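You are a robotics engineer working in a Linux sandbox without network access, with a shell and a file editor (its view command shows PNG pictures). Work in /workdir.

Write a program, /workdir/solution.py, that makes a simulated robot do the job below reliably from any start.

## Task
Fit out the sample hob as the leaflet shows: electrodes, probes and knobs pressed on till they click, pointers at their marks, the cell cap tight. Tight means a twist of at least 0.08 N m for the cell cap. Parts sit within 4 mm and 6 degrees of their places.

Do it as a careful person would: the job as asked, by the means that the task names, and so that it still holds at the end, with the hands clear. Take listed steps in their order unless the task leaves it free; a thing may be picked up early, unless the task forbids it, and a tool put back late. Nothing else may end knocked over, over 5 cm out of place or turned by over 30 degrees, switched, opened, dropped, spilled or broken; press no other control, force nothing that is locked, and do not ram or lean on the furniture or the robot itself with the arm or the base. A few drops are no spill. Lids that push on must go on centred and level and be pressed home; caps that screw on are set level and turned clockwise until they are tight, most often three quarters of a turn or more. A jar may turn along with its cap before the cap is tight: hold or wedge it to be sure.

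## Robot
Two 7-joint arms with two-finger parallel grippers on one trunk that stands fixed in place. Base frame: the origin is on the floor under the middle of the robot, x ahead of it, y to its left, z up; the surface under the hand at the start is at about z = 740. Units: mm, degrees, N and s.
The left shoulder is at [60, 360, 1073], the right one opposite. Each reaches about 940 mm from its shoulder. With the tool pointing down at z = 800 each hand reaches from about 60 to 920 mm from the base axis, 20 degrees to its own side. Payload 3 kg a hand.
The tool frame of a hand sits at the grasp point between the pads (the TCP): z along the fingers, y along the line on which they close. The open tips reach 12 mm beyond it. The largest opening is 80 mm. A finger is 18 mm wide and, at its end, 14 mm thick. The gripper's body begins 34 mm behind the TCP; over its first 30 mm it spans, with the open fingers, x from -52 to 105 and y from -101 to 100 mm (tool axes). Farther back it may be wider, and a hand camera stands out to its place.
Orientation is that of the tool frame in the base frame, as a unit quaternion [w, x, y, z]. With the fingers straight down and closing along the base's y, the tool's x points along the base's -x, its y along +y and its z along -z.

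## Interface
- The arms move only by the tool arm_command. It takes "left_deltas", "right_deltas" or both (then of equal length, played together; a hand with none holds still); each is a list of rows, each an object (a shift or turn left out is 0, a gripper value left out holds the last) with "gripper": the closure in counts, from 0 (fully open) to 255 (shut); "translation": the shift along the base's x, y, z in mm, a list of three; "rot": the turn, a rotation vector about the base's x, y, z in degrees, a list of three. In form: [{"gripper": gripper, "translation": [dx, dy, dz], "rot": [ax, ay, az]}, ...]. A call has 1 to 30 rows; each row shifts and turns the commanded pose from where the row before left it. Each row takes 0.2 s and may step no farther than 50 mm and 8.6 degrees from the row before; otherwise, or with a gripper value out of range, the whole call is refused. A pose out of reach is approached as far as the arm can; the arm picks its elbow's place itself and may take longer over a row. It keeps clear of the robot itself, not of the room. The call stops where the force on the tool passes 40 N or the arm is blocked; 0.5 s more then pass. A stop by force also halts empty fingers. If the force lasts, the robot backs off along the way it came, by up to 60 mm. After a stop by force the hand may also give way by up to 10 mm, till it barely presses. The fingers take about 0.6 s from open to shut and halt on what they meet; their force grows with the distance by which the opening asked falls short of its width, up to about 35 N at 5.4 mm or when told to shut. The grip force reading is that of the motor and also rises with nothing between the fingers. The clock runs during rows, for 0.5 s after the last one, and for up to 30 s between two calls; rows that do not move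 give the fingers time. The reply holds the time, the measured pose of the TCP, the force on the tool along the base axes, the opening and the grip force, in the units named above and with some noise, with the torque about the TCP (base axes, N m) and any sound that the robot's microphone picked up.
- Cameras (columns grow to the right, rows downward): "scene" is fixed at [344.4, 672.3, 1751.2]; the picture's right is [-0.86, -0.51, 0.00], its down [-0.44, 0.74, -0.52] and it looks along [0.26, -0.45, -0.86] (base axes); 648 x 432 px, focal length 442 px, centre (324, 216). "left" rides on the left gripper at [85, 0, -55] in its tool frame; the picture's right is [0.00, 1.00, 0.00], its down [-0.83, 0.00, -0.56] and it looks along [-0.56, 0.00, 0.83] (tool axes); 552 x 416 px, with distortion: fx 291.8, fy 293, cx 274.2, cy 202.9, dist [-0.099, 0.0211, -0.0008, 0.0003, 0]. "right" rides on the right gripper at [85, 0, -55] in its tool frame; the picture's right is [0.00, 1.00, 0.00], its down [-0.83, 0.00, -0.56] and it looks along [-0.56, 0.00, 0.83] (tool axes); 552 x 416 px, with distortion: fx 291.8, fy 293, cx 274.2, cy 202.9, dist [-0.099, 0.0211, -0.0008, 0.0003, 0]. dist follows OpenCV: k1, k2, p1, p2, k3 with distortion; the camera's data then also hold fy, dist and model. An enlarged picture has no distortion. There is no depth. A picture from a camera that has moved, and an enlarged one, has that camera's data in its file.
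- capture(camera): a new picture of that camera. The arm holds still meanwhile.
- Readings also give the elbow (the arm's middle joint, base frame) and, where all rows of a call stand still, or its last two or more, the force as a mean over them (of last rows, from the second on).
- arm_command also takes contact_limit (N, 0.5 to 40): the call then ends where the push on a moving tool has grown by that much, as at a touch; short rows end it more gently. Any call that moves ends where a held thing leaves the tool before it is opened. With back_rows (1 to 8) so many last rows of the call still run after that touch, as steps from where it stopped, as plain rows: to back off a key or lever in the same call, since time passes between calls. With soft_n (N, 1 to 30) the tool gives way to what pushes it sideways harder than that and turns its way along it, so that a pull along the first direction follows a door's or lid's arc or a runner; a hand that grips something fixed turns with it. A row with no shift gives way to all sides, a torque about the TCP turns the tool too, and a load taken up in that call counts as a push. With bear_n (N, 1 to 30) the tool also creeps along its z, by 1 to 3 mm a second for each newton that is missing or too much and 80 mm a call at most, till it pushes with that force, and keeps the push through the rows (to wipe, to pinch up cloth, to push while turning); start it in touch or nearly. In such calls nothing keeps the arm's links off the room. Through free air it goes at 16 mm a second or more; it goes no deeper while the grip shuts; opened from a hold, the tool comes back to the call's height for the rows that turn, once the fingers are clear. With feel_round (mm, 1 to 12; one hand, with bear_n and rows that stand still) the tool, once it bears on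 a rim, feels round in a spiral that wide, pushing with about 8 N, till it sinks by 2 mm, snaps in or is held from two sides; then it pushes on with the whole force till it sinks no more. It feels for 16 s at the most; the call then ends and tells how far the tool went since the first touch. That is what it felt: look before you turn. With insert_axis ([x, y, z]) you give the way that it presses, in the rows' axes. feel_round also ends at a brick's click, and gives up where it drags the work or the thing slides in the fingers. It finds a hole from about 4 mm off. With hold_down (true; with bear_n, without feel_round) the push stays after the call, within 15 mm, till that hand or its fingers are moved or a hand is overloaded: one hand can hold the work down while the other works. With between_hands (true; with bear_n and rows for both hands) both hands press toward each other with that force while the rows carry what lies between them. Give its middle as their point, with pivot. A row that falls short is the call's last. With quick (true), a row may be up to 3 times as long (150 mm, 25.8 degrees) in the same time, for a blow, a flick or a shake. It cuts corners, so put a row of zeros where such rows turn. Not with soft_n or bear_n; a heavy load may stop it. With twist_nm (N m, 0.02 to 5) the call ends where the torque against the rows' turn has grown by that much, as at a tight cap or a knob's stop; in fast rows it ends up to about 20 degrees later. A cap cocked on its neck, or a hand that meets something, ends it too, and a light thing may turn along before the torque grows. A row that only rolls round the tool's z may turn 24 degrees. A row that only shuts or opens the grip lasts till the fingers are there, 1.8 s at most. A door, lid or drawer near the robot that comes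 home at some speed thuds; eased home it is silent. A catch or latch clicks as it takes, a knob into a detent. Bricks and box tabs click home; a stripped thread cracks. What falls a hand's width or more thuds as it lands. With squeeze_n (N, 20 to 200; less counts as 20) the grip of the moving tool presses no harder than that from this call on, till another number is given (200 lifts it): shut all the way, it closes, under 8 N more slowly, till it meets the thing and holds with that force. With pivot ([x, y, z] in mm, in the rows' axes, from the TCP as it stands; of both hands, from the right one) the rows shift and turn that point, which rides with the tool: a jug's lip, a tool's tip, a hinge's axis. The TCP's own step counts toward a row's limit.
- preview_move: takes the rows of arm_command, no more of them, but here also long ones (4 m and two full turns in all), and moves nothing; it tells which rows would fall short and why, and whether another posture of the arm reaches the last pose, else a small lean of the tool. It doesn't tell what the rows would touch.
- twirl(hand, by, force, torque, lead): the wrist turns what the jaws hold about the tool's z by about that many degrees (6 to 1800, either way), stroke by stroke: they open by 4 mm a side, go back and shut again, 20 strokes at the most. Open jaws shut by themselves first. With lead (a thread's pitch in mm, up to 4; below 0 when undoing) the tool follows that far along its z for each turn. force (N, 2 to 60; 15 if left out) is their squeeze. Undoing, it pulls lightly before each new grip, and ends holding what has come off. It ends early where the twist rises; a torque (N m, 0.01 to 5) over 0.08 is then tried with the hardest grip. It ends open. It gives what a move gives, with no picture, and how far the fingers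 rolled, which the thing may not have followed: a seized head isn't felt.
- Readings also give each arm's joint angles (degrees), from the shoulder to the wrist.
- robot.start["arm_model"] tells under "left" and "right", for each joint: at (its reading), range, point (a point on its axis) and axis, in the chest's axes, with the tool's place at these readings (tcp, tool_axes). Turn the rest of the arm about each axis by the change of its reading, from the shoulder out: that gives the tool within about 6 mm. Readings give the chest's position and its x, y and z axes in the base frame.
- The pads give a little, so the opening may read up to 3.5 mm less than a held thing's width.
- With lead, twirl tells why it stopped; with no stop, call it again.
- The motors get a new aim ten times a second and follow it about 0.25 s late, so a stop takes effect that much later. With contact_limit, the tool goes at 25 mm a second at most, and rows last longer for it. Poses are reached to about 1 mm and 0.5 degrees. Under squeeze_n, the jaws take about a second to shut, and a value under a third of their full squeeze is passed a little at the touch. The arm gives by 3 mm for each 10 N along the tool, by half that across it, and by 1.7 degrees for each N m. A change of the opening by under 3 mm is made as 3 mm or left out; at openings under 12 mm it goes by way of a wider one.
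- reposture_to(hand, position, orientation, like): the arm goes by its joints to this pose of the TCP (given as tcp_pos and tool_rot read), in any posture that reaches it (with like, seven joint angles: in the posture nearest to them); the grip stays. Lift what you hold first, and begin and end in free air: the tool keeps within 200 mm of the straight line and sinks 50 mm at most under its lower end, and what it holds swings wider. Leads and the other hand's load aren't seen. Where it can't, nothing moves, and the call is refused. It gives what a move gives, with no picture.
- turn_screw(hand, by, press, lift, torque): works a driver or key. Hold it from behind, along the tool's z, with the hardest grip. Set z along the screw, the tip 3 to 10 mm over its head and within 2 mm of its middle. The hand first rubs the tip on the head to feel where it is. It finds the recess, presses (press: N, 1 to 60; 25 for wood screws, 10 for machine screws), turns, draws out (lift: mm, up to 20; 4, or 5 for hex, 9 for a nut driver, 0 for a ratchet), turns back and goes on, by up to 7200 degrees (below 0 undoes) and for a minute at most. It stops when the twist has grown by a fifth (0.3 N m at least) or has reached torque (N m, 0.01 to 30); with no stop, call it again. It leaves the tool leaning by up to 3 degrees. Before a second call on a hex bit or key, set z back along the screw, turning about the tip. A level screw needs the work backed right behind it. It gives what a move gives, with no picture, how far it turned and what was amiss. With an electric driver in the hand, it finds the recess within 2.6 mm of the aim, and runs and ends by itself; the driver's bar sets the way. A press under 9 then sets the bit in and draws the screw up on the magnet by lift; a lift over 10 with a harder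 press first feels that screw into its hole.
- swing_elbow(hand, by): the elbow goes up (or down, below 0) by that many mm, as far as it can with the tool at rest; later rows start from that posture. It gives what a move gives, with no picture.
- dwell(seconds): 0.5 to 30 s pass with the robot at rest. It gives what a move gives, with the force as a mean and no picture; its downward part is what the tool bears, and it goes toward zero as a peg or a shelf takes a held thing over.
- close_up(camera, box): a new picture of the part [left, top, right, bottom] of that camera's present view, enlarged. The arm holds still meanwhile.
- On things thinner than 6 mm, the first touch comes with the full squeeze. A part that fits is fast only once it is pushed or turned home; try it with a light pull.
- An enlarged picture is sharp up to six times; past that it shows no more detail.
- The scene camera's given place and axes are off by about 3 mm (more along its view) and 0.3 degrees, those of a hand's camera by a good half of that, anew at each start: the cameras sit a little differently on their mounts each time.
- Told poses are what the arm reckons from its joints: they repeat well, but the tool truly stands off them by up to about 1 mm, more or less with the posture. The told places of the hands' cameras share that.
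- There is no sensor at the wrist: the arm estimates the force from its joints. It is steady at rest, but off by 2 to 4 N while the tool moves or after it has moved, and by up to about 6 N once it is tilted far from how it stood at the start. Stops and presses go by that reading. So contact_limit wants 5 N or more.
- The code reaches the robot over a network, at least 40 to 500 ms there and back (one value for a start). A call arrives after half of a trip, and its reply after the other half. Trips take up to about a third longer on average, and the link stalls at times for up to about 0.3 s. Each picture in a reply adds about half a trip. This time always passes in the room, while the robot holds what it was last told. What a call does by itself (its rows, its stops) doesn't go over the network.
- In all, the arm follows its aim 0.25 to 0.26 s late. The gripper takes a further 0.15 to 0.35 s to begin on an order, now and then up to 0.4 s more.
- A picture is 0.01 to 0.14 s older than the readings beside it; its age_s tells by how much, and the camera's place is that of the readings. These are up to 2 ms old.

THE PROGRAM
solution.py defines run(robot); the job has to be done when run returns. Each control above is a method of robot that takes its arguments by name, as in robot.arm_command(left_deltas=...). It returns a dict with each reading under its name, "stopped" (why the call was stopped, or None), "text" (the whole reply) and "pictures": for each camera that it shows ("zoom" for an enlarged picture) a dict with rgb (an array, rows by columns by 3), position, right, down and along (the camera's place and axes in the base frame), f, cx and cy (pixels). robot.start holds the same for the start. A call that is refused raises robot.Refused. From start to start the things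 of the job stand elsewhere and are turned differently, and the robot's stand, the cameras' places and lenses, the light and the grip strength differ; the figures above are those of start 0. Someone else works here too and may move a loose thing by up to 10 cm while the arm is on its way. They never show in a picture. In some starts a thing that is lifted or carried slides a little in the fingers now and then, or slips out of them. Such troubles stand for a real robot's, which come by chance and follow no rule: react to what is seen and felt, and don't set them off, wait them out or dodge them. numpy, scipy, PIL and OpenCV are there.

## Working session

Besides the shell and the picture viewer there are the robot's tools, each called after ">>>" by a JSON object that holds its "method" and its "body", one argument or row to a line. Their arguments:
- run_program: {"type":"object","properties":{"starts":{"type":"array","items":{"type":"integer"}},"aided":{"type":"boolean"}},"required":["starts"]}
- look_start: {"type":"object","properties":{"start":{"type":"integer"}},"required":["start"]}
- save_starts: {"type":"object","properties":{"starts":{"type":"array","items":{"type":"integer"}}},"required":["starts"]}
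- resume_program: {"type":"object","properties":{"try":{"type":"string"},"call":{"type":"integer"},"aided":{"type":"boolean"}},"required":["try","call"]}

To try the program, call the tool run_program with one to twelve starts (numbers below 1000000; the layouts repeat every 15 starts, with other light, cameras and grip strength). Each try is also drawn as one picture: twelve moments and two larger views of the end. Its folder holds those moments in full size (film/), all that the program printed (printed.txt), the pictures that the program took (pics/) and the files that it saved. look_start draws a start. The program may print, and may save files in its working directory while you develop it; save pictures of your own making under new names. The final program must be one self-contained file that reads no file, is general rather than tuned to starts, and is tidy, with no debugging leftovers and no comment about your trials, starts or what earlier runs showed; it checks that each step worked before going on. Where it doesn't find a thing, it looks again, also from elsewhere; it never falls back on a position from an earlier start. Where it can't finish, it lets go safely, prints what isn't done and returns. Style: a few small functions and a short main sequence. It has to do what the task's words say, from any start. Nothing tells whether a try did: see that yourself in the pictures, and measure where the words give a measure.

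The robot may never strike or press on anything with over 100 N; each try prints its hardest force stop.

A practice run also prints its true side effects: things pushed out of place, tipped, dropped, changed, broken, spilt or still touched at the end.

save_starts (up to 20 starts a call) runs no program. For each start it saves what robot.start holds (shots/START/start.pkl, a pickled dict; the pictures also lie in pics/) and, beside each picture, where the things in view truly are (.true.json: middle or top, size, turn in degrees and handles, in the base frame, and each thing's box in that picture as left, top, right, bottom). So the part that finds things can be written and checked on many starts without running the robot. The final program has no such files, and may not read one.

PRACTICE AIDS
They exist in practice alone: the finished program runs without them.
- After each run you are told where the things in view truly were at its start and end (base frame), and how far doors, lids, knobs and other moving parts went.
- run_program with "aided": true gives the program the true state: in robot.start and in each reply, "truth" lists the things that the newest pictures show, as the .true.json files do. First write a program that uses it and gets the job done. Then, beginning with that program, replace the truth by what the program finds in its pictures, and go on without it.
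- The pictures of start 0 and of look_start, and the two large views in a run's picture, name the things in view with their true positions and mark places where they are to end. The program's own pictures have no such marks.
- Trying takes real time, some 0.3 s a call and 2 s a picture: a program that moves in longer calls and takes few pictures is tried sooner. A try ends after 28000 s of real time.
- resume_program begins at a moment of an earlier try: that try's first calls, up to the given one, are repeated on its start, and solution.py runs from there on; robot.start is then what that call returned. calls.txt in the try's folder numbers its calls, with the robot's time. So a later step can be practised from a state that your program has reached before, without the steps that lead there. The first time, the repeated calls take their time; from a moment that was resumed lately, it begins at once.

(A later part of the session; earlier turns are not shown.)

```bash
cd /workdir && cat src/b_vision.py
```

```text
# ------------------------------------------------------------------ vision

CAMERA_AT = np.array([85, 0, -55.])
CAMERA_AXES = np.array([[0, 1, 0], [-.827, 0, -.562], [-.562, 0, .827]])
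MAT_TINT = np.array([.51, 1, .79])


class View:
    """A picture of a hand's camera, with the hand's pose and opening at that moment."""

    def __init__(self, picture, pose, opening, mount, mat=None):
        self.pose, self.opening = pose, opening
        self.rgb = cv2.GaussianBlur(np.float32(picture["rgb"]), (0, 0), 1) + 2
        u, _, vt = np.linalg.svd([picture["right"], picture["down"], picture["along"]])
        self.told = u @ vt, np.array(picture["position"], float)
        self.focal = np.array([picture["f"], picture.get("fy", picture["f"])])
        self.centre = np.array([picture["cx"], picture["cy"]]) - .5
        self.distortion = picture.get("dist", [0] * 5)
        self.mount(mount)
        red, green, blue = self.rgb.transpose(2, 0, 1)
        greens = self.rgb[(green > 1.5 * red) & (green > blue) & (green > 50)]
        self.mat = np.median(greens, 0) if mat is None or len(greens) > .1 * red.size else mat

    def mount(self, error):
        """Corrects the camera's told place and axes by a shift and a turn."""
        axes, place = self.told
        self.axes, self.eye = rotation(error[3:]) @ axes, place + error[:3] @ axes

    def project(self, points):
        q = (points - self.eye) @ self.axes.T
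        x, y = (np.clip(q[..., i] / np.maximum(q[..., 2], 1), -1.3, 1.3) for i in (0, 1))
        k1, k2, p1, p2, _ = self.distortion
        r2 = x * x + y * y
        gain = 1 + r2 * (k1 + r2 * k2) + 2 * (p1 * y + p2 * x)
        return np.stack([x * gain + p2 * r2, y * gain + p1 * r2], -1) * self.focal + self.centre

    def sample(self, image, points):
        """The values of image where points show, and 0 outside it."""
        uv = np.float32(self.project(points))
        rows = uv.reshape(-1, uv.shape[-2], 2)
        parts = [cv2.remap(image, rows[i:i + 30000], None, cv2.INTER_LINEAR)
                 for i in range(0, len(rows), 30000)]
        return np.concatenate(parts).reshape(uv.shape[:-1] + image.shape[2:])

    @cached_property
    def clear(self):
        """1 in the picture, but 0 where the fingers show."""
        mask = np.ones(self.rgb.shape[:2], np.float32)
        for side in (1, -1):
            finger = (FINGER + [0, self.opening / 2, 0]) * [1, side, 1]
            self.blot(mask, self.pose[:3] + finger @ axes_of(self.pose).T)
        return mask

    def blot(self, mask, points, value=0):
        cv2.fillConvexPoly(mask, cv2.convexHull(np.int32(self.project(points))), value)

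    def colour(self, name):
        """Which pixels have that colour, with the green mat as the reference."""
        red, green, blue = np.log(self.rgb / self.mat * MAT_TINT).transpose(2, 0, 1)
        warmth, yellow = red - green, green - blue
        plain = (warmth > -.36) & (warmth < .25) & (yellow < .3)
        return self.clear * ({
            "light": plain & (green > -.4),
            "dark": (warmth > -.5) & (warmth < .3) & (green < -.45),
            "gold": (warmth > -.15) & (warmth < .45) & (yellow > .4),
            "brass": (warmth > -.12) & (warmth < .25) & (yellow > .15),
            "blue": yellow < -.4,
            "copper": (warmth > .25) & (yellow > .15),
            "red": (warmth > .6) & (yellow < .3),
            "warm": warmth > .4,
            "mat": warmth < -.4}[name])

    @cached_property
    def edges(self):
        """For each pixel that lies on an edge, the unit vector at twice that edge's angle."""
        gy, gx = np.gradient(np.log(self.rgb + 20), axis=(0, 1))
        doubled = np.stack([(gx * gx - gy * gy).sum(2), (2 * gx * gy).sum(2)], -1)
        return doubled / (np.linalg.norm(doubled, axis=2, keepdims=True) + .02 ** 2)

    def behind_fingers(self, points):
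        x, y, z = np.moveaxis((points - self.pose[:3]) @ axes_of(self.pose), -1, 0)
        gap = abs(y) - self.opening / 2
        return (abs(x) < 11) & (gap > -1) & (gap < 17 - np.minimum(z, 0)) & (z < 14)


def colour_pattern(shape):
    """Rings of points on a shape's top, which have its colour, and beside it, which haven't."""
    turn = np.arange(0, 360, 15)
    radii = shape.bore + (shape.radius - shape.bore) * np.array([.3, .5, .7])
    on = np.vstack([polar(r, turn, shape.tops[int(r * 4)]) for r in radii])
    margin = 3 + .4 * shape.height
    radii = [r for r in (shape.radius + margin, shape.bore - margin) if r > 0]
    return on, np.vstack([polar(r, turn, shape.height / 2) for r in radii])


def match_colour(view, colour, pattern, places):
    """How well a pattern's points show that colour, and lack it, at each of the places."""
    image = cv2.GaussianBlur(view.colour(colour), (0, 0), 1)
    on, off = (view.sample(image, places[:, None] + points).mean(1) for points in pattern)
    return on * (1 - off)


def peak(scores, places, within):
    """The middle of the highest hill of scores, and its height."""
    hill = np.linalg.norm(places - places[scores.argmax()], axis=1) < within
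    weights = hill * np.maximum(scores - .9 * scores.max(), 0) + 1e-12
    return weights @ places / weights.sum(), scores.max()


def marked_axes(view, shape, place, axes=np.eye(3)):
    """A shape's axes, turned the way that its pointer or arms point."""
    if not shape.marks:
        return axes
    angles = np.arange(0, shape.period, .5)
    turns = angles[:, None] + np.arange(0, 360, shape.period)
    points = np.hstack([polar(r, turns, z) for r, z in shape.marks]) @ axes.T + place
    share = view.sample(view.colour(shape.mark_colour), points).mean(1)
    if share.max() < .4:
        raise Setback(f"can't see how the {shape.name} is turned")
    weights = np.maximum(share - .7 * share.max(), 0)
    return axes @ spun(bearing(weights @ polar(1, angles * 360 / shape.period)) * shape.period / 360)


def visible_rims(view, shape, place, axes):
    """Points on those edges of a shape that show in a view, and their directions."""
    eye, points, along = (view.eye - place) @ axes, [], []
    for (radius, z), (next_radius, next_z) in zip(shape.profile, np.roll(shape.profile, -1, 0)):
        turn = np.linspace(0, 360, int(min(6 * radius, 84)), endpoint=False)
        points.append(polar(radius, turn, z))
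        along.append(polar(1, turn + 90))
        if 0 < radius < np.hypot(*eye[:2]) and next_z > z + 2:
            sides = bearing(eye) + np.array([-1, 1]) * np.degrees(np.arccos(radius / np.hypot(*eye[:2])))
            sides, heights = grid(sides, np.arange(z + 1, next_z, 1.5)).T
            points.append(polar(np.interp(heights, (z, next_z), (radius, next_radius)), sides, heights))
            along.append(np.tile([0, 0, 1], (len(points[-1]), 1)))
    points, along = np.vstack(points), np.vstack(along)
    sight = eye - points
    sight /= np.linalg.norm(sight, axis=1, keepdims=True)
    rays = points[:, None] + np.geomspace(1, 70, 40)[:, None] * sight[:, None]
    hidden = shape.contains(rays) | view.behind_fingers(place + rays @ axes.T)
    uv = view.project(place + points @ axes.T)
    shown = ~hidden.any(1) & (uv > 4).all(1) & (uv < np.subtract(view.rgb.shape[1::-1], 5)).all(1)
    return points[shown], along[shown]


def image_normals(view, points, along):
    step = view.project(points + .01 * along) - view.project(points)
    return step[:, ::-1] * [1, -1] / np.linalg.norm(step, axis=1, keepdims=True)


def pixel_size(view, place):
    return (place - view.eye) @ view.axes[2] / view.focal[0]


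def match_edges(view, shape, places, blur, axes=np.eye(3)):
    """How well a shape's edges agree with the picture's, at each of the places."""
    middle = places.mean(0)
    points, along = (a @ axes.T for a in visible_rims(view, shape, middle, axes))
    if len(points) < 12:
        return np.zeros(len(places))
    nx, ny = image_normals(view, middle + points, along).T
    edges = cv2.GaussianBlur(view.edges, (0, 0), blur / pixel_size(view, middle))
    seen = view.sample(edges, places[:, None] + points)
    return (seen[..., 0] * (nx * nx - ny * ny) + seen[..., 1] * 2 * nx * ny).mean(1)


def match_pose(views, shape, spots, step, blur):
    """For each way that a shape may lie on one of the spots, its best score, place and axes."""
    stripes = [(view, view.colour(colour), shape.rings(heights, .4 * (shape.bore - shape.radius), 45))
               for view in views for colour, heights in shape.stripes.items()]
    for axes in shape.attitudes(step):
        rims = shape.rings([0, shape.height]) @ axes.T
        places = spots - [*rims.mean(0)[:2], rims[:, 2].min()]
        scores = np.prod([match_edges(view, shape, places, blur, axes).clip(0) for view in views] +
                         [view.sample(image, places[:, None] + points @ axes.T).mean(1) + .15
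                          for view, image, points in stripes], 0)
        yield scores.max(), places[scores.argmax()], axes


def best_of(guesses, count):
    return sorted(guesses, key=lambda guess: -guess[0])[:count]


def nearest_edges(view, shape, place, axes, within):
    """Pairs a shape's edge points with the picture's edges next to them."""
    points, along = visible_rims(view, shape, place, axes)
    world = place + points @ axes.T
    normals = image_normals(view, world, along @ axes.T)
    offsets = span(max(2.5, within / pixel_size(view, place)), .25)
    uv = view.project(world)[:, None] + offsets[:, None] * normals[:, None]
    shades = np.stack([map_coordinates(plane, [uv[..., 1], uv[..., 0]], order=1, mode="nearest")
                       for plane in np.log(view.rgb + 20).transpose(2, 0, 1)], -1)
    slopes = cv2.blur(np.linalg.norm(np.gradient(shades, .25, axis=1), axis=2), (5, 1))
    best, rows = slopes.argmax(1), np.arange(len(points))
    weights = np.clip(slopes[rows, best] / .04 - .25, 0, 1) * (best > 1) * (best < len(offsets) - 2)
    return points, uv[rows, best], normals, weights


@dataclass
class Fit:
    place: np.ndarray
    axes: np.ndarray
    mount: np.ndarray
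    quality: float


def fit_shape(views, shape, guesses, axes, freedom, within=1.5):
    """Fits a shape to the edges in views, from a guess at its place for each.  Freedom tells
    how far off its x, y and z, its tilt, its scale and, if it goes on, the six numbers of the
    camera's mount may be."""
    freedom, place, level = np.insert(freedom, 3, freedom[3]), np.mean(guesses, 0), axes

    def unpack(x, scaled=True):
        values = np.r_[x * freedom, np.zeros(6)]
        for view in views if len(freedom) > 6 else ():
            view.mount(values[6:12])
        turned = level @ rotation([*values[3:5], 0]) * (1 + values[5] * scaled)
        return place + values[:3], turned, values[6:12]

    def misses(x):
        at, axes, _ = unpack(x)
        return np.concatenate([((view.project(at + points @ axes.T) - uv) * normals).sum(1)
                               for view, (points, uv, normals, _) in zip(views, pairs)])

    x = np.zeros(len(freedom))
    for reach in within * np.array([1, .7, .45, .3, .3]):
        pairs = [nearest_edges(view, shape, guess, axes, reach) for view, guess in zip(views, guesses)]
        weights = np.concatenate([pair[3] for pair in pairs])
        if reach == within and len(views) > 1:
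            x = least_squares(lambda x: np.r_[misses(x) * weights / 4, x], x).x
        x = least_squares(lambda x: np.r_[misses(x) * weights, x], x, loss="cauchy",
                          f_scale=.8, max_nfev=12).x
        at, axes, _ = unpack(x)
        guesses = [at] * len(views)
    agree = (abs(misses(x)) < 1.2) & (weights > .1)
    return Fit(*unpack(x, False), agree.sum() / max(len(agree), 20))
```

```bash
cd /workdir && cat src/d_bench.py src/e_find.py
```

```text
# ------------------------------------------------------------------ the bench

TABLE, HOB_HEIGHT = 740, 58


@dataclass
class Hold:
    """How a shape is gripped: at radius from its axis and between the heights low and high,
    across width, with the hand's heading turned by turn from the way to that spot.  The jaws
    open by gap more for taking it and by release for leaving it; they close to squeeze.  From
    drop above its seat downwards, it is on its guide.  A push of click makes it snap in."""
    radius: float
    low: float
    high: float
    width: float
    turn: float = 0
    tilts: tuple = (0,)
    gap: float = 12
    release: float = 9
    squeeze: float = 0
    drop: float = 4.5
    click: float = 0


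STEEP = (0, 10, 15, 20, 25, 30, 35, 40, 45)
HOLDS = {
    PROBE: Hold(0, 22, 36, 11, tilts=STEEP[:5], drop=12, click=18),
    ELECTRODE: Hold(0, 22, 36, 11, tilts=STEEP[:5], drop=6, click=20),
    CENTRE_CAP: Hold(0, 3, 15, 28, tilts=STEEP, drop=7),
    PAN: Hold(68.6, 4.5, 14, 3, turn=90, gap=16, release=11, drop=7),
    CROWN: Hold(0, 19.7, 26, 66, tilts=STEEP, gap=14, release=12),
    RING: Hold(39.5, 5.3, 13, 11, turn=90, release=6),
    SUPPORT: Hold(54, 44, 58, 6, turn=180, tilts=STEEP, gap=20, release=14, drop=7),
    CELL: Hold(0, 39.5, 48, 14),
    CELL_CAP: Hold(0, 9, 26, 32, tilts=STEEP),
    SEAL: Hold(0, .8, 6, 44, gap=14, release=8, squeeze=36, drop=15),
    KNOB: Hold(0, 5, 21, 36, drop=8, click=28),
}


@dataclass(eq=False)
class Thing:
    shape: Shape
    place: np.ndarray
    axes: np.ndarray = field(default_factory=lambda: np.eye(3))

    @property
    def middle(self):
        return self.place + self.axes[:, 2] * self.shape.height / 2

    def bands(self):
        """Its upward faces as rows of x, y, inner radius, outer radius and height."""
        shape, (x, y, z) = self.shape, self.place
        if shape.slender:
            return [(x, y, 0, shape.radius, z + shape.height)]
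        faces = zip(shape.profile, np.roll(shape.profile, -1, 0))
        rows = [(x, y, b[0], a[0], z + max(a[1], b[1])) for a, b in faces if b[0] < a[0]]
        for (radius, height), turn in product(shape.marks, range(0, 360, shape.period or 360)):
            rows.append((*(self.place + self.axes @ polar(radius, turn))[:2], 0, 4, z + height))
        return rows

    def outline(self, margin=0):
        """Rings of points round its foot and its top."""
        top = max([self.shape.height] + [z for _, z in self.shape.marks])
        return self.place + self.shape.rings([0, top], margin) @ self.axes.T


@dataclass(eq=False)
class Part(Thing):
    """A loose thing.  Its seat lies at offset from a fixture; slot is its place in the rack.
    It is lost as long as it isn't known to stand upright at its place."""
    _: KW_ONLY
    arm: Arm
    fixture: Thing
    offset: np.ndarray = None
    seat_yaw: float = 0
    slot: np.ndarray = None
    lost: bool = False
    seated: bool = False

    @property
    def seat(self):
        return Thing(self.shape, self.fixture.place + self.offset, spun(self.seat_yaw))

    def sits(self):
        """Whether it stands level in its seat, and turned the right way."""
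        seat, period = self.seat, self.shape.period
        turn = wrap(bearing(self.axes[:, 0]) - self.seat_yaw, period) if period else 0
        x, y, z = self.place - seat.place
        return np.hypot(x, y) < 3.5 and abs(z) < 2.5 and tilt_of(self.axes) < 4 and abs(turn) < 4

    def __str__(self):
        return f"{self.arm.side} hand's {self.shape.name}"


@dataclass
class Block:
    """A level block; middle lies on its top."""
    middle: np.ndarray
    yaw: float
    half: tuple

    def point(self, x, y, z=0):
        return self.middle + spun(self.yaw) @ [x, y, z]

    def covers(self, points, margin):
        local = (points[:, :2] - self.middle[:2]) @ spun(self.yaw)[:2, :2]
        return (abs(local) < np.add(self.half, margin)).all(1)


@dataclass
class Bench:
    """What is known of the work place."""
    arms: list
    hob: Block = None
    rack: Block = None
    things: list = field(default_factory=list)
    setbacks: int = 0

    @property
    def table(self):
        return self.hob.middle[2] - HOB_HEIGHT

    def other(self, arm):
        return self.arms[arm is self.arms[0]]

    def parts(self, *shapes):
        return [thing for thing in self.things if thing.shape in (shapes or HOLDS)]

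    def floor(self, points):
        """The spots on the table or on the hob under some points."""
        return np.c_[points[:, :2], self.table + HOB_HEIGHT * self.hob.covers(points, 0)]

    def relief(self, *without):
        """A function that gives the height of what stands within a margin of some points."""
        x, y, inner, outer, top = np.array(
            [band for thing in self.things if thing not in without for band in thing.bands()]).T

        def heights(points, margin):
            away = np.hypot(points[:, :1] - x, points[:, 1:2] - y)
            tops = np.where((away > inner - margin) & (away < outer + margin), top, self.table).max(1)
            for solid in (self.hob, self.rack):
                tops = np.maximum(tops, solid.middle[2] * solid.covers(points, margin))
            return tops
        return heights

    def spare_place(self, part):
        """A free patch nearby, on the table or on the hob, where a part can be stood aside.
        Slender parts go by a corner of the hob, where the other hand has room to lean far over."""
        sign, relief = part.arm.sign, self.relief(part)
        if part.shape.slender:
            return self.hob.point(-96, 185 * sign)
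        places = grid(np.arange(590, 790, 10), 100 + sign * np.arange(240, 500, 10), [self.table])
        if part.shape.tall:
            places = np.vstack([places, self.hob.point(-10, 0), self.hob.point(-75, 165 * sign)])
        crowding = sum(relief(places, part.shape.radius + room) > places[:, 2] for room in (5, 20, 35, 55, 80))
        return places[np.argmin(300 * crowding + np.linalg.norm(places - part.place, axis=1))]


# ------------------------------------------------------------------ planning

def pose_cost(arm, pose, opening, relief):
    """How awkward a pose is: infinite out of reach or where the hand would touch something."""
    if not arm.reaches(pose):
        return np.inf
    cost, points = 1.5 * max(0, arm.stretch(pose) - 695), arm.points(pose, opening)
    points = points[points[:, 2] < TABLE + 125]
    for margin, price in ((10, 3), (5, 8), (3, 15), (2, 15), (1, np.inf)):
        points = points[points[:, 2] < relief(points, margin) + .3]
        if not len(points):
            break
        cost += price
    return cost


@dataclass
class Plan:
    cost: float = np.inf
    pose: np.ndarray = None
    opening: float = 0


class Load:
    """A part in the hand, with its place and axes in the tool's frame."""

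    def __init__(self, arm, part, pose):
        self.arm, self.part = arm, part
        self.set(part, pose)

    def set(self, thing, pose):
        tool = axes_of(pose)
        self.place, self.axes = (thing.place - pose[:3]) @ tool, tool.T @ thing.axes

    def at(self, pose):
        tool = axes_of(pose)
        return Thing(self.part.shape, pose[:3] + tool @ self.place, tool @ self.axes)

    def square_up(self):
        """Notes that the pads have drawn the part's axis into their middle plane."""
        up, along = self.axes[:, 2], -self.place @ self.axes[:, 2]
        turn = Rotation.align_vectors(up * [1, 0, 1], up)[0].as_matrix()
        self.place, self.axes = (self.place + along * (up - turn @ up)) * [1, 0, 1], turn @ self.axes

    def pose_for(self, place, axes):
        tool = axes @ self.axes.T
        return self.arm.unwound(pose_from(place - tool @ self.place, tool))


def plan_release(load, goal, turns, relief, coming_from):
    """The handiest of the poses in which the load stands at goal, turned by one of the turns."""
    arm, hold = load.arm, HOLDS[goal.shape]
    opening, best = hold.width + hold.release, Plan()
    for yaw in turns:
        pose = load.pose_for(goal.middle + spun(yaw) @ (goal.place - goal.middle), spun(yaw) @ goal.axes)
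        cost = pose_cost(arm, raised(pose, 4), opening, relief) + abs(pose[3] - coming_from[3]) / 60
        if cost < best.cost:
            best = Plan(cost, pose, opening)
    return best


def pinch(point, heading, tilt, spin, height, short):
    """The pose in which the pads reach down to point, and so much of their height has its
    middle that far short of point."""
    pad = PAD @ axes_of(pose_at((0, 0, 0), 0, tilt, spin)).T
    lowest = pad[:, 2].min()
    lead = pad[pad[:, 2] < lowest + height, 0].mean() + short
    return pose_at(point - polar(lead, heading, lowest), heading, tilt, spin)


def grasps(part, tilt, spin, short):
    """The poses all round a part in which the pads grip it."""
    hold = HOLDS[part.shape]
    for direction in range(0, 360, 90 if part.shape is SUPPORT else 15):
        point = part.place + polar(hold.radius, direction, hold.low)
        pose = pinch(point, direction + hold.turn, tilt, spin, hold.high - hold.low, short)
        yield part.arm.unwound(tipped(pose, part.axes, part.place))


def plan_grip(bench, part, goal, without=()):
    """The handiest grasp for taking a part to goal."""
    arm, hold, best = part.arm, HOLDS[part.shape], Plan()
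    relief = bench.relief(part, *without)
    if tilt_of(part.axes) > 55:
        return best
    for short, gap, tilt, spin in product((0, 3, 6), (hold.gap, 5), hold.tilts, (180, 0)):
        price = 6 * short + 20 * (gap < hold.gap) + (tilt / 3 if spin else tilt)
        if price > best.cost or short and hold.radius:
            continue
        opening = hold.width + gap
        plans = [Plan(price + pose_cost(arm, pose, opening, relief) + abs(pose[3] - arm.pose[3]) / 60,
                      pose, opening) for pose in grasps(part, tilt, spin, short)]
        for plan in sorted(plans, key=lambda plan: plan.cost)[:None if part.shape.period else 1]:
            if plan.cost < best.cost:
                load = Load(arm, part, plan.pose)
                plan.cost += plan_release(load, goal, part.shape.turns, relief, plan.pose).cost
                best = min(best, plan, key=lambda plan: plan.cost)
    return best


def plan_rescue(bench, arm, part):
    """The grasp across a fallen part from which a hand can turn it farthest towards upright."""
    relief, best = bench.relief(part), Plan()
    up, outline = part.axes[:, 2], part.outline()
    point = part.place + .6 * part.shape.height * up
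    depths = np.array([1, .6]) * min(part.shape.radius - 1.2, 9)
    for short, depth, tilt, spin, heading in product(
            (0, 4, -4, 7, -7), depths, range(45, -1, -5), (0, 180), range(0, 360, 10)):
        pose = arm.unwound(pinch(point - [0, 0, depth], heading, tilt, spin, 2 * depth, short))
        camera_side, across, along = axes_of(pose).T
        short_of_upright = angle_between(-along, up) - (45 if camera_side @ up > 0 else 25)
        cost = (max(0, short_of_upright) + 1.5 * abs(angle_between(across, up) - 90) +
                4 * abs(short) + 15 * (depth < depths[0]))
        if cost < best.cost:
            opening = 2 * abs((outline - point) @ across).max() + 9
            plan = Plan(cost + pose_cost(arm, pose, opening, relief) / 5, pose, opening)
            best = min(best, plan, key=lambda plan: plan.cost)
    return best


def headroom(bench, arm, pose, margin):
    """How far the hand and its load stand above what lies within margin of them."""
    points, without = np.vstack([arm.points(pose, opening) for opening in (20, 80)]), []
    if arm.load:
        held, without = arm.load.at(pose), [arm.load.part]
        discs = [held.outline(-share * held.shape.radius) for share in (0, .3, .7, 1)]
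        points = np.vstack([points, *discs])
    return (points[:, 2] - bench.relief(*without)(points, margin)).min()


def travel(bench, arm, pose, **options):
    """Takes the hand up, over everything in between, and down to pose."""
    start, pose = arm.pose, arm.unwound(pose)
    level = max(p[2] + 18 - headroom(bench, arm, p, 18) for p in np.linspace(start, pose, 24))
    arm.go(raised(start, max(0, level - start[2])), raised(pose, max(0, level - pose[2])), pose,
           **options)


def look_from(bench, arm, pose, points=None):
    """Takes the open hand to a pose, or higher where that is tight, and takes a picture."""
    if bench.hob:
        travel(bench, arm, raised(pose, max(0, 20 - headroom(bench, arm, pose, 18))), rest=2, opening=80)
    else:
        arm.go(pose, rest=2, opening=80)
    return arm.look(points)


def park(bench, arm):
    home = np.r_[620, 100 + 460 * arm.sign, 980, arm.pose[3], 0, 0]
    home[3] += np.clip(arm.wrist_turn(home), -120, 120) - arm.wrist_turn(home)
    travel(bench, arm, home) if bench.hob else arm.go(home)


def call_up(bench, arm):
    """Takes the other arm out of this one's way."""
    other = bench.other(arm)
    if other.pose[2] < 970 or abs(other.pose[1] - 100) < 380:
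        park(bench, other)
    arm.untwist()


# ------------------------------------------------------------------ finding things

def overview(bench, arm, x, y, height=470):
    """A picture straight down on (x, y) from high above."""
    call_up(bench, arm)
    pose = camera_pose((x, y, TABLE), height, 0, 34, 180)
    pose[3] = arm.unwound(pose)[3]
    pose[3] += np.clip(arm.wrist_turn(pose), -145, 145) - arm.wrist_turn(pose)
    return look_from(bench, arm, pose)


def find_hob(view):
    """The hob, from the dark floors of its two burners."""
    turn = np.arange(0, 360, 20)
    pattern = polar(29, turn), np.vstack([polar(48, turn), polar(60, turn)])
    places = grid(np.arange(500, 1000, 4), np.arange(-350, 550, 4), [TABLE + HOB_HEIGHT + 4])
    scores = match_colour(view, "dark", pattern, places)
    first, _ = peak(scores, places, 12)
    second, score = peak(scores * (abs(np.linalg.norm(places - first, axis=1) - 244) < 15), places, 12)
    if score < .4:
        raise Setback("can't see the hob")
    yaw = wrap(bearing(first - second) + 90, 180)
    return Block((first + second) / 2 - polar(35, yaw, 4), yaw, (125, 215))


def find_rack(view, hob):
    """The rack, a light strip on the mat."""
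    places = grid(np.arange(500, 1000, 4), np.arange(-350, 550, 4), [TABLE + 4])
    places = places[~hob.covers(places, 15)]
    strip = grid([-15, 15], span(120, 20), [0])
    sides, ends = grid([-26, 26], span(120, 20), [0]), grid(span(14, 2), [-130, 130], [0])
    found = []
    for yaw in hob.yaw + span(20, 2.5):
        turned = [points @ spun(yaw).T for points in (strip, np.vstack([sides, ends]))]
        found.append((*peak(match_colour(view, "light", turned, places), places, 15), yaw))
    scores = np.array([score for _, score, _ in found])
    if scores.max() < .6:
        raise Setback("can't see the rack")
    yaw = peak(scores, np.array([[yaw] for *_, yaw in found]), 8)[0][0]
    return Block(found[scores.argmax()][0], yaw, (20, 125))


def search(bench, part, view):
    """Looks in an overview for a part that stands upright on the table."""
    shape = part.shape
    places = grid(np.arange(500, 1000, 4), np.arange(-620, 820, 4), [bench.table])
    places = places[np.linalg.norm((places - view.eye)[:, :2], axis=1) < 420]
    places = places[~bench.hob.covers(places, .6 * shape.radius)]
    for twin in bench.parts(shape):
        places = places[np.linalg.norm(places - twin.place, axis=1) > shape.radius]
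    place, score = peak(match_colour(view, shape.colour, colour_pattern(shape), places), places, 12)
    if score > (.6 if shape is SUPPORT else .77):
        part.place, part.axes, part.lost = place, spun(part.seat_yaw), False
        with suppress(Setback):
            part.axes = marked_axes(view, shape, place)


def sightings(bench, part):
    """Places where a lost part may lie: where it was, then what overviews from all round suggest."""
    shape, arm, tried = part.shape, part.arm, [part.middle]
    yield tried[0]
    nearest = np.clip(part.place[:2] - [30, 0], (600, -330), (790, 530))
    for x, y in [nearest, *product((620, 790), 100 + arm.sign * np.array([180, 420, -60]))]:
        view, found = overview(bench, arm, x, y, 380), []
        for thing in bench.things:
            if thing is not part:
                view.blot(view.clear, thing.outline(1), .3)
        tint = cv2.dilate(view.colour(list(shape.stripes)[-1]), np.ones((25, 25)))
        for corner in grid(np.arange(max(520, x - 210), x + 210, 60), np.arange(y - 270, y + 270, 60)):
            spots = bench.floor(corner + grid(np.arange(0, 60, 3), np.arange(0, 60, 3)))
            if shape.bore > 10 or view.sample(tint, spots).any():
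                found.append(best_of(match_pose([view], shape, spots, 22.5, 2), 1)[0])
        for _, *pose in best_of(found, 4):
            middle = Thing(shape, *pose).middle
            if not near(middle, tried):
                tried.append(middle)
                yield middle


def examine(bench, part, middle):
    """Looks at a place from two sides, and fits the part there in whatever way it may lie."""
    shape, arm, views = part.shape, part.arm, []
    spot, reach = bench.floor(middle[None])[0], max(shape.radius, shape.height / 2) + 28
    points = spot + [0, 0, 15] + reach * np.vstack([np.eye(3)[:2], -np.eye(3)[:2]])
    for spin, tilt in ((180, 25), (90, 15)):
        heading = bearing(spot - arm.shoulder)
        pose = camera_pose(points.mean(0), 170 + reach, heading, tilt, -arm.sign * spin)
        while arm.stretch(pose) > FULL_STRETCH:
            pose = shifted(pose, polar(-10, heading))
        views.append(look_from(bench, arm, pose, points))
    spots = spot + grid(span(12.5, 2.5), span(12.5, 2.5), np.arange(0, 37, 4))
    guesses = sorted(match_pose(views, shape, spots, 15, 1.5), key=lambda guess: tilt_of(guess[2]))
    fits = [fit_shape(views, shape, [place] * 2, axes, (3, 3, 3, 8, .01), 3)
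            for _, alike in groupby(guesses, lambda guess: round(tilt_of(guess[2])))
            for _, place, axes in best_of(alike, 3)]
    return max(fits, key=lambda fit: fit.quality), views[0]


def track_down(bench, part):
    """Finds a lost part, and how it lies."""
    shape = part.shape
    own = [place for place in (part.seat.place, part.slot) if place is not None]
    taken = [thing.place for thing in bench.things if thing is not part and not near(thing.place, own)]
    for middle in sightings(bench, part):
        fit, view = examine(bench, part, middle)
        note("EXAM", part, middle, fit.place, tilt_of(fit.axes), fit.quality)
        if fit.quality > (.53 if shape.slender else .45) and not near(Thing(shape, fit.place, fit.axes).middle, taken):
            break
    else:
        raise Setback(f"can't find the {part}")
    part.place, part.axes = fit.place, fit.axes
    rest = bench.floor(fit.place[None])[0]
    if part.slot is not None and np.linalg.norm(part.slot - fit.place) < 7:
        rest = part.slot
    rests = rest is part.slot or abs(rest[2] - fit.place[2]) < 3
    if rests and tilt_of(fit.axes) < 5 and not near(fit.place, own[:1]):
        part.place, part.axes, part.lost = rest, np.eye(3), False
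    if tilt_of(part.axes) < 55:
        part.axes = marked_axes(view, shape, part.place, part.axes)


def measure(view, shape, guess, reach):
    """Fits a shape that stands upright at the height of guess and within reach of it."""
    step = max(.6, reach / 8)
    places = guess + grid(span(reach, step), span(reach, step), [0])
    place, _ = peak(match_edges(view, shape, places, .6 * step), places, 2.5 * step)
    return fit_shape([view], shape, [place], np.eye(3), (3, 3, 0, 0, .01), 1 + step)


def calibrate(bench, arm, burner, fittings):
    """Measures the hob's height by touch, and the burner and the camera's mount from three
    sides; then the fittings in the front row."""
    hob, heading = bench.hob, bearing(burner.place - arm.shoulder)
    call_up(bench, arm)
    views = []
    for spin, tilt in ((180, 22), (90, 20), (0, 15)):
        pose = camera_pose(burner.place + [0, 0, 12], 190, heading, tilt, -arm.sign * spin)
        views.append(look_from(bench, arm, pose, burner.outline(14)))
    spot = pose_at(hob.point(-35, 122 * arm.sign, TIP), heading)
    travel(bench, arm, raised(spot, 15), opening=30)
    if not arm.go(raised(spot, -12), step=3, contact_limit=6):
        raise Setback("didn't feel the hob's top")
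    hob.middle[2] = burner.place[2] = arm.pose[2] - TIP
    guesses = [measure(view, BURNER, burner.place, 12).place for view in views]
    fit = fit_shape(views, BURNER, guesses, np.eye(3), (5, 5, 0, 0, 0, 1.5, 1.5, 2, .15, .15, .15))
    if fit.quality < .45:
        raise Setback("can't measure the burner")
    burner.place, arm.mount = fit.place, fit.mount
    middle = np.mean([fitting.place for fitting in fittings], 0)
    points = np.vstack([fitting.outline(20) for fitting in fittings])
    view = look_from(bench, arm, camera_pose(middle, 190, 0, 0, 0), points)
    for fitting in fittings:
        fit = measure(view, fitting.shape, np.r_[fitting.place[:2], hob.middle[2]], 8)
        if fit.quality < .4:
            raise Setback(f"can't measure the {fitting.shape.name}")
        fitting.place = fit.place
    return views[0]


def copper_first(view, places):
    """The indices of places, those that show the most copper first."""
    around = np.vstack([polar(4.3, np.arange(0, 360, 30), z) for z in (0, -4)])
    return np.argsort(-view.sample(view.colour("copper"), places[:, None] + around).mean(1))


def list_burner_parts(hob, arm, burner, shaft):
    """The parts of one side that start on the table, with their seats."""
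    def part(shape, fixture, height, yaw=0):
        return Part(shape, hob.point(-60, 380 * arm.sign), arm=arm, fixture=fixture,
                    offset=[0, 0, height], seat_yaw=hob.yaw + yaw, lost=True)

    pan, crown = part(PAN, burner, 0), part(CROWN, burner, 5)
    return [pan, crown, part(CENTRE_CAP, burner, 22), part(RING, crown, 19), part(SUPPORT, pan, 0, 45),
            part(SEAL, shaft, 0), part(KNOB, shaft, 7)]


def survey(bench):
    """Finds the hob, its fittings and all the parts."""
    left, right = arms = bench.arms
    x = 660 + (0, 40, -40)[bench.setbacks % 3]
    bench.hob, bench.things = None, []
    wide = {right: overview(bench, right, x, -290), left: overview(bench, left, x, 490)}
    middle = overview(bench, left, x, 100)
    hob = find_hob(middle)
    rack = find_rack(middle, hob)
    bench.hob, bench.rack = hob, rack
    neck = Thing(NECK, hob.point(-90, 0))
    cell = Part(CELL, rack.point(0, 0), arm=left, fixture=neck, offset=[0, 0, -26], slot=rack.point(0, 0))
    loose = [Part(CELL_CAP, hob.point(160, 240), arm=left, fixture=neck, offset=[0, 0, 7], lost=True)]
    bench.things += [neck, cell, Thing(CELL_HOLDER, cell.slot)]
    bench.things += [Thing(ROD_HOLDER, rack.point(0, y)) for y in (-95, -50, 50, 95)]
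    fittings = {}
    for arm in arms:
        burner = Thing(BURNER, hob.point(35, 122 * arm.sign))
        shaft = Thing(SHAFT, hob.point(-90, 75 * arm.sign))
        fittings[arm] = burner, [shaft, neck] if arm is left else [shaft]
        slots = np.array([rack.point(0, y * arm.sign, 2) for y in (50, 95)])
        slots = slots[copper_first(middle, slots + [0, 0, 34])]
        bench.things += [burner, shaft] + [Part(shape, slot, arm=arm, fixture=burner, slot=slot)
                                           for shape, slot in zip((PROBE, ELECTRODE), slots)]
        loose += list_burner_parts(hob, arm, burner, shaft)
    for part in loose:
        for view in (wide[part.arm], middle):
            if part.lost:
                search(bench, part, view)
        bench.things.append(part)
    for arm in reversed(arms):
        view = calibrate(bench, arm, *fittings[arm])
        offsets = polar(np.array([-21.5, 21.5]), hob.yaw, 2)
        offsets = offsets[copper_first(view, fittings[arm][0].place + offsets + [0, 0, 9])]
        for rod, offset in zip([rod for rod in bench.parts(PROBE, ELECTRODE) if rod.arm is arm], offsets):
            rod.offset = offset
    for part in loose:
        if part.lost:
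            track_down(bench, part)
```

```bash
cd /workdir && cat src/f_job.py; cat src/z_dev.py
```

```text
# ------------------------------------------------------------------ handling a part

def locate(part, view):
    """Measures a part that stands upright near its known place."""
    shape, place, part.lost = part.shape, part.place, True
    if not shape.slender:
        places = place + grid(span(20, 2), span(20, 2), [0])
        place, score = peak(match_colour(view, shape.colour, colour_pattern(shape), places), places, 10)
        if score < .5:
            raise Setback(f"the {part} isn't where it was")
    fit = measure(view, shape, place, 7)
    note("LOC", part, fit.place - part.place, fit.quality)
    if fit.quality < .35:
        raise Setback(f"can't measure the {part}")
    if part.slot is not None and np.linalg.norm(fit.place - part.slot) < 10:
        part.slot = fit.place
    part.place, part.axes, part.lost = fit.place, marked_axes(view, shape, fit.place), False


def backed_off(pose):
    return shifted(pose, -75 * axes_of(pose)[:, 2])


def approach(bench, part, goal):
    """Takes the open hand to a part and measures it.  Returns the plan for gripping it."""
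    call_up(bench, part.arm)
    if part.lost:
        track_down(bench, part)
    plan = plan_grip(bench, part, goal)
    for _ in range(3):
        if part.lost or plan.pose is None:
            break
        before = part.place
        locate(part, look_from(bench, part.arm, backed_off(plan.pose), part.outline(16)))
        plan = plan_grip(bench, part, goal)
        if np.linalg.norm(part.place - before) < 10:
            break
    return plan


def pick_up(bench, arm, part, plan):
    hold, pose = HOLDS[part.shape], plan.pose
    if pose is None:
        raise Setback(f"no room or reach for gripping the {part}")
    note("PLAN", part, part.place, plan.cost, pose, plan.opening, arm.side)
    lift = part.outline()[:, 2].max() + 8 - arm.points(pose, plan.opening)[:, 2].min()
    travel(bench, arm, raised(pose, max(0, lift)), opening=plan.opening)
    arm.lower(pose, step=10)
    upright, part.lost = tilt_of(part.axes) < 55, True
    if arm.pose[2] > pose[2] + 2.5:
        raise Setback(f"the fingers met something above the {part}")
    arm.grip(hold.squeeze)
    if not arm.holds(hold.width if upright else None):
        raise Setback(f"the fingers didn't close on the {part}")
    arm.load, arm.clicked = Load(arm, part, arm.pose), False
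    if not hold.radius and arm.holds(hold.width):
        arm.load.square_up()
    if upright:
        measure_load(arm)
    arm.rise(20, 10)


def fetch(bench, part, goal):
    """Picks a part up for taking it to goal.  One that has fallen over is first stood up."""
    for _ in range(5):
        plan = approach(bench, part, goal)
        if plan.pose is not None or not part.shape.tall:
            return pick_up(bench, part.arm, part, plan)
        arm = bench.other(part.arm)
        if not part.shape.slender or (plan := plan_rescue(bench, arm, part)).cost > 12:
            arm, plan = part.arm, plan_rescue(bench, part.arm, part)
        call_up(bench, arm)
        pick_up(bench, arm, part, plan)
        stand_aside(bench, arm)
    raise Setback(f"can't stand the {part} up")


def measure_load(arm):
    """Measures how the part has slid and swung between the pads; slender ones go by touch."""
    pose, held = arm.pose, arm.load.at(arm.pose)
    shape, tool = held.shape, axes_of(pose)
    if shape.slender:
        return
    view, soft = arm.look(held.outline(12)), shape is SEAL
    squash = tool @ np.diag([1.018, .955, 1] if soft else [1, 1, 1]) @ tool.T
    pads, slides, guesses = pose[:3] + 8 * tool[:, 2], grid(span(8, 1), [0], span(8, 1)) @ tool.T, []
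    for swing in span(24, 2 if shape.radius > 40 else 4):
        turn = rotation(swing * tool[:, 1])
        places, axes = pads + turn @ (held.place - pads) + slides, squash @ turn @ held.axes
        scores = match_edges(view, shape, places, .7, axes)
        scores *= 1 - np.hypot(np.linalg.norm(slides, axis=1) / 50, swing / 150)
        guesses.append((scores.max(), places[scores.argmax()], axes))
    _, place, axes = best_of(guesses, 1)[0]
    fit = fit_shape([view], shape, [place], axes, (1.5, 1.5, 1.5, 2, .02 if soft else .01), 2)
    fit.axes = Rotation.from_matrix(np.linalg.solve(squash, fit.axes)).as_matrix()
    # Blur and squash make a thing look a little bigger, and so nearer, than it is.
    sight = (view.eye - fit.place) / np.linalg.norm(view.eye - fit.place)
    fit.place -= sight * np.clip((fit.place - held.place) @ sight, *((-3, 3) if soft else (0, 1)))
    note("HELD", arm.load.part, (fit.place - held.place) @ tool, Rotation.from_matrix(fit.axes @ held.axes.T).as_rotvec(True) @ tool, fit.quality, "open", arm.opening, arm.reading("gripper_force"))
    if fit.quality > .45:
        arm.load.set(fit, pose)


def lower_into(arm, pose, entry):
    """Lowers the load to pose, slowly past the mouth of its seat.  Returns whether it went in."""
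    shape, hold = arm.load.part.shape, HOLDS[arm.load.part.shape]
    arm.go(raised(pose, entry + 6), step=10)
    arm.lower(raised(pose, entry + 2), raised(pose, entry - 6), raised(pose, -min(2, hold.low - 1)),
              step=(2, 1.5, 3))
    note("DOWN", arm.load.part, arm.pose[2] - pose[2], "entry", entry, arm.pose - pose, arm.reading("wrist_force"))
    if shape.slender and arm.pose[2] > pose[2] + hold.drop:
        arm.feel_in()
        note("FELT", arm.pose - pose, arm.reading("wrist_force"), (arm.reply["stopped"] or "")[-70:-45])
    return arm.clicked or arm.pose[2] < pose[2] + hold.drop


def set_down(bench, arm, goal):
    """Lowers the part in the hand onto goal, trying around it where it doesn't go in."""
    load, relief = arm.load, bench.relief(arm.load.part)
    for offset in [np.zeros(3)] * 2 + list(polar(1.3, np.array([0, 180, 90, 270]))):
        plan = plan_release(load, goal, goal.shape.turns, relief, arm.pose)
        if plan.pose is None:
            break
        entry, axes = max(10, -headroom(bench, arm, plan.pose, 1)), load.at(plan.pose).axes
        travel(bench, arm, raised(plan.pose, entry + 14), rest=2)
        measure_load(arm)
        pose = load.pose_for(goal.place + axes_of(plan.pose) @ offset * [1, 1, 0], axes)
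        if pose_cost(arm, raised(pose, 4), plan.opening, relief) < np.inf and lower_into(arm, pose, entry):
            return
    raise Setback(f"the {load.part} doesn't go in")


def press_home(arm):
    """Presses straight down on the part in the hand till it clicks."""
    part = arm.load.part
    for extra in (0, 3, 6):
        with suppress(Setback):
            arm.go(raised(arm.pose, -30), step=1, contact_limit=HOLDS[part.shape].click + extra)
        note("PRESS", arm.pose, arm.reading("wrist_force"), arm.clicked)
        if arm.clicked:
            return
        if not arm.holds():
            break
        if part.shape.slender:
            arm.feel_in()
    raise Setback(f"the {part} doesn't click")


def let_go(arm, goal):
    part, hold = arm.load.part, HOLDS[goal.shape]
    opening = max(arm.opening, hold.width) + hold.release
    arm.load, part.place, part.axes, part.lost = None, goal.place, goal.axes, tilt_of(goal.axes) > 12
    with suppress(Setback):
        arm.grip(opening)
    if arm.opening < opening - 2:
        arm.rise(1, 1)
        arm.grip(opening)
    arm.rise(30)


def check_seat(bench, part):
    """Looks whether a part sits in its seat; where that is in doubt, from two more sides."""
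    shape, seat, arm = part.shape, part.seat, part.arm
    view = look_from(bench, arm, backed_off(raised(arm.pose, -30)), seat.outline(10))
    level = measure(view, shape, seat.place, 3)
    fit = fit_shape([view], shape, [level.place], np.eye(3), (2, 2, 2, 2, .01))
    note("SEAT", part, level.place - seat.place, level.quality, fit.place - seat.place, tilt_of(fit.axes), fit.quality, 0)
    with suppress(Setback):
        part.place, part.axes = fit.place, marked_axes(view, shape, fit.place, fit.axes)
        if fit.quality > .48 and part.sits():
            part.place, part.axes = level.place, seat.axes
            return
    part.place, part.axes, part.lost = seat.place, seat.axes, True
    track_down(bench, part)
    if not part.sits():
        raise Setback(f"the {part} doesn't sit right")


def stand_aside(bench, arm):
    """Puts the part in the hand back in its slot, or on a free patch: as upright as the hand
    can turn it; a slender one that can't be stood is laid with its top towards the other arm."""
    load, part = arm.load, arm.load.part
    if part.slot is not None:
        with suppress(Setback):
            set_down(bench, arm, Thing(part.shape, part.slot))
            return let_go(arm, Thing(part.shape, part.slot))
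    place, relief, axes = bench.spare_place(part), bench.relief(part), load.at(arm.pose).axes
    ways = [(tilt, range(0, 360, 15)) for tilt in range(0, 181, 5)]
    if part.shape.slender:
        turns = bearing(bench.other(part.arm).shoulder - place) - bearing(axes[:, 2]) + span(16, 8)
        ways = ways[:part.shape is CELL] + [(90, turns)] + ways[18::-1]
    for tilt, turns in ways:
        goal = Thing(part.shape, place, leaning(tilt - tilt_of(axes), bearing(axes[:, 2])) @ axes)
        goal.place = 2 * place - [*goal.middle[:2], goal.outline()[:, 2].min()]
        plan = plan_release(load, goal, turns, relief, arm.pose)
        if plan.cost < 70:
            note("ASIDE", part, place, tilt_of(axes), "->", tilt, plan.cost, plan.pose)
            goal = load.at(plan.pose)
            travel(bench, arm, raised(plan.pose, 20))
            arm.lower(raised(plan.pose, -2), step=3)
            return let_go(arm, goal)
    raise Setback(f"no room for standing the {part} aside")


def free_hand(bench, arm):
    """After a setback, stands the part in the hand aside, or notes where it fell, and lifts the hand."""
    with suppress(Setback):
        arm.play([{}] * 3)
    with suppress(Setback):
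        if arm.load and arm.holds():
            arm.rise(15)
            return stand_aside(bench, arm)
    with suppress(Setback):
        if arm.load and arm.holds():
            arm.lower(raised(arm.pose, bench.table - arm.load.at(arm.pose).place[2]), step=5)
    if arm.load:
        part, held, arm.load = arm.load.part, arm.load.at(arm.pose), None
        part.place, part.axes, part.lost = bench.floor(held.place[None])[0], np.eye(3), True
        note("FELL", part, held.place)
    with suppress(Setback):
        arm.grip(min(80, arm.opening + 12))
    with suppress(Setback):
        arm.rise(45 if arm.pose[2] < 950 else 15)


# ------------------------------------------------------------------ the job

def make_room(bench, part):
    """Where a part is hemmed in, stands the neighbour aside that is most in the way."""
    cost = 0 if part.lost else plan_grip(bench, part, part.seat).cost
    neighbours = [other for other in bench.parts() if other is not part and other.slot is None and
                  not other.seated and near(other.place, [part.place], 70 + other.shape.radius)]
    if cost > 40 and neighbours:
        costs = [plan_grip(bench, part, part.seat, [other]).cost for other in neighbours]
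        note("ROOM", part, cost, [str(other) for other in neighbours], costs)
        if min(costs) < cost - 20:
            other = neighbours[np.argmin(costs)]
            fetch(bench, other, other)
            stand_aside(bench, other.arm)


def fit_part(bench, part):
    make_room(bench, part)
    fetch(bench, part, part.seat)
    set_down(bench, part.arm, part.seat)
    if HOLDS[part.shape].click:
        press_home(part.arm)
    let_go(part.arm, part.seat)
    if not part.shape.slender:
        check_seat(bench, part)
    part.seated = part.shape is not CELL_CAP


def push_strokes(bench, cap, cell, way, length):
    """The two ends of the handiest stroke in which the foot of the held cell pushes the cap."""
    arm, relief = cell.arm, bench.relief(cap, cell)
    strokes = [[pose_at(cap.place + way * along + [2, 0, z], heading, tilt, 180, arm.load.place)
                for along in (-28, length - 23)]
               for z, heading, tilt in product((8, 11), (10, 0, -10), range(12, 40, 2))]
    costs = [sum(pose_cost(arm, pose, 14, relief) for pose in stroke) for stroke in strokes]
    note("PUSH", cap.place, min(costs), strokes[np.argmin(costs)][0])
    if np.isinf(min(costs)):
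        raise Setback("can't get behind the cell cap")
    return strokes[np.argmin(costs)]


def push_into_reach(bench, cap, cell):
    """Where the hand can't get at the cap behind the hob, pushes it out along the hob's
    back with the foot of the cell, and stands the cell back in the rack."""
    arm, goal = cell.arm, bench.hob.point(163, 360, -HOB_HEIGHT)

    def awkward():
        x, y, _ = (cap.place - goal) @ spun(bench.hob.yaw)
        return x > -50 and y < -12

    if cap.lost:
        track_down(bench, cap)
    if not awkward():
        return
    fetch(bench, cell, Thing(CELL, cell.slot))
    travel(bench, arm, pose_at(cap.place + [0, -20, 75], 0, 28, 180, arm.load.place), rest=2)
    for _ in range(12):
        locate(cap, arm.look(cap.outline(20)))
        if not awkward():
            break
        way = (goal - cap.place) * [1, 1, 0]
        way, length = way / np.linalg.norm(way), min(32, np.linalg.norm(way))
        start, end = push_strokes(bench, cap, cell, way, length)
        if arm.pose[2] > start[2] + 20:
            travel(bench, arm, raised(start, 35))
            arm.go(start, step=10, contact_limit=10)
        else:
            arm.go(start, step=10, rest=1)
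        arm.go(end, shifted(end, -6 * way), step=6, rest=2)
        cap.place = cap.place + way * length
    arm.rise(60)
    stand_aside(bench, arm)


def screw_on(bench, cap):
    """Turns the cap, which sits on its neck, till it is tight and has sunk by its thread."""
    arm, pose = cap.arm, pose_at(cap.place + [0, 0, 14 + TIP])
    travel(bench, arm, raised(pose, 25), opening=48)
    arm.lower(pose, step=10)
    arm.grip(0)
    arm.reply = arm.ask("twirl", hand=arm.side, by=1440, force=20, torque=.15, lead=2)
    note("TWIRL", arm.pose, arm.reply["stopped"])
    if "torque asked" not in (arm.reply["stopped"] or ""):
        raise Setback("the cell cap isn't tight yet")
    arm.rise(30)
    cap.offset = [0, 0, 2.5]
    check_seat(bench, cap)
    cap.seated = True


def persist(bench, job, *parts):
    """Does a job, starting over after each setback."""
    for tries_left in reversed(range(5)):
        try:
            return job(bench, *parts)
        except Setback as trouble:
            print(f"Setback: {trouble}.")
            note("SETBACK", *parts, trouble)
            bench.setbacks += 1
            for arm in bench.arms:
                free_hand(bench, arm)
            if not tries_left:
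                raise Setback(trouble) from None


def run(robot):
    bench = Bench([Arm(robot, "left"), Arm(robot, "right")])
    with suppress(Setback):
        persist(bench, survey)
        persist(bench, push_into_reach, *bench.parts(CELL_CAP), *bench.parts(CELL))
        for shapes in LEAFLET:
            for part in sorted(bench.parts(*shapes), key=lambda part: (part.arm.pose[2] > 970, part.arm.side)):
                persist(bench, fit_part, part)
                if part.shape is CELL_CAP:
                    persist(bench, screw_on, part)
    for arm in bench.arms:
        with suppress(Setback):
            park(bench, arm)
    undone = [str(part) for part in bench.parts() if not part.seated] if bench.hob else ["everything"]
    print("Not done: " + ", ".join(undone) + "." if undone else "The hob is fitted out.")


import pickle, re, traceback
np.set_printoptions(precision=1, suppress=True, linewidth=200)
LOG = open("log.txt", "w"); CALLS = open("moves.txt", "w"); STATE = {"n": 0, "reply": None}
def note(*a):
    t = STATE.get("t", 0)
    print(f"{t:.0f}s c{STATE.get('c',0)} p{STATE['n']}", *[round(float(x), 2) if isinstance(x, (float, np.floating)) else x for x in a], file=LOG, flush=True)
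class Spy:
    def __init__(s, robot): s.r = robot; s.start = robot.start; s.Refused = robot.Refused
    def __getattr__(s, name):
        def call(**k):
            r = getattr(s.r, name)(**k); STATE["reply"] = r; STATE["t"] = r.get("time_s", STATE.get("t", 0)); STATE["c"] = STATE.get("c", 0) + 1
            side = k.get("hand") or ("left" if "left_deltas" in k else "right")
            if "time_s" in r and name not in ("capture", "close_up"): print(STATE["c"], round(r["time_s"]), name[:7], side, len(k.get(side + "_deltas", [])), k.get("contact_limit", ""), *[np.array(r[f"{side}_{x}"]) for x in ("tcp_pos", "wrist_force", "opening", "gripper_force")], np.round(r[side + "_joint angles"]).astype(int), "STOP" if r["stopped"] else "", file=CALLS, flush=True)
            for l in r["text"].split("\n") if "time_s" in r else ():
                if l.strip() and not re.match(r"(time_s|left_|right_|chest|left joints|right joints)", l) and "as much as was asked" not in l and "stops so far" not in l and "it sank and bears" not in l and "since the first touch" not in l: note("  !", l[:200])
            return r
        return call
_init = View.__init__
def _view(s, picture, pose, opening, mount, mat=None):
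    _init(s, picture, pose, opening, mount, mat); STATE["n"] += 1; s.n = STATE["n"]
    pickle.dump(dict(picture, pose=pose, opening=opening, mount=mount, mat=s.mat, truth=STATE["reply"].get("truth")), open(f"v{s.n}.pkl", "wb"))
View.__init__ = _view
_fit = fit_shape
FITS = []
def fit_shape(views, shape, place, axes, freedom, *a, **k):
    f = _fit(views, shape, place, axes, freedom, *a, **k)
    FITS.append(dict(views=[v.n for v in views], shape=shape.name, guess=np.mean(place,0), freedom=freedom, place=f.place, axes=f.axes, mount=f.mount, q=f.quality))
    pickle.dump(FITS, open("fits.pkl", "wb"))
    if shape.name in ("burner", "neck", "shaft") and freedom[2] == 0: note("FIT", shape.name, f.place, f.mount.round(2).tolist(), f.quality)
    return f
_print = print
def print(*a, **k):
    if k.get("file") or a[0] == "CRASH" or not str(a[0]).startswith("Setback"): _print(*a, **k)
#EXP
_run = run
def run(robot):
    spy = Spy(robot)
    if "truth" in robot.start: spy.close_up(camera="scene", box=[0, 0, 30, 20])
    try: _run(spy)
    except Exception: note(traceback.format_exc()); print("CRASH")
    finally:
        if "truth" in robot.start:
            for box in ([0, 0, 648, 432],):
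                note("END", [(t["name"], t["centre"], t["yaw"], t["tilt"]) for t in STATE["reply"].get("truth", [])])
```

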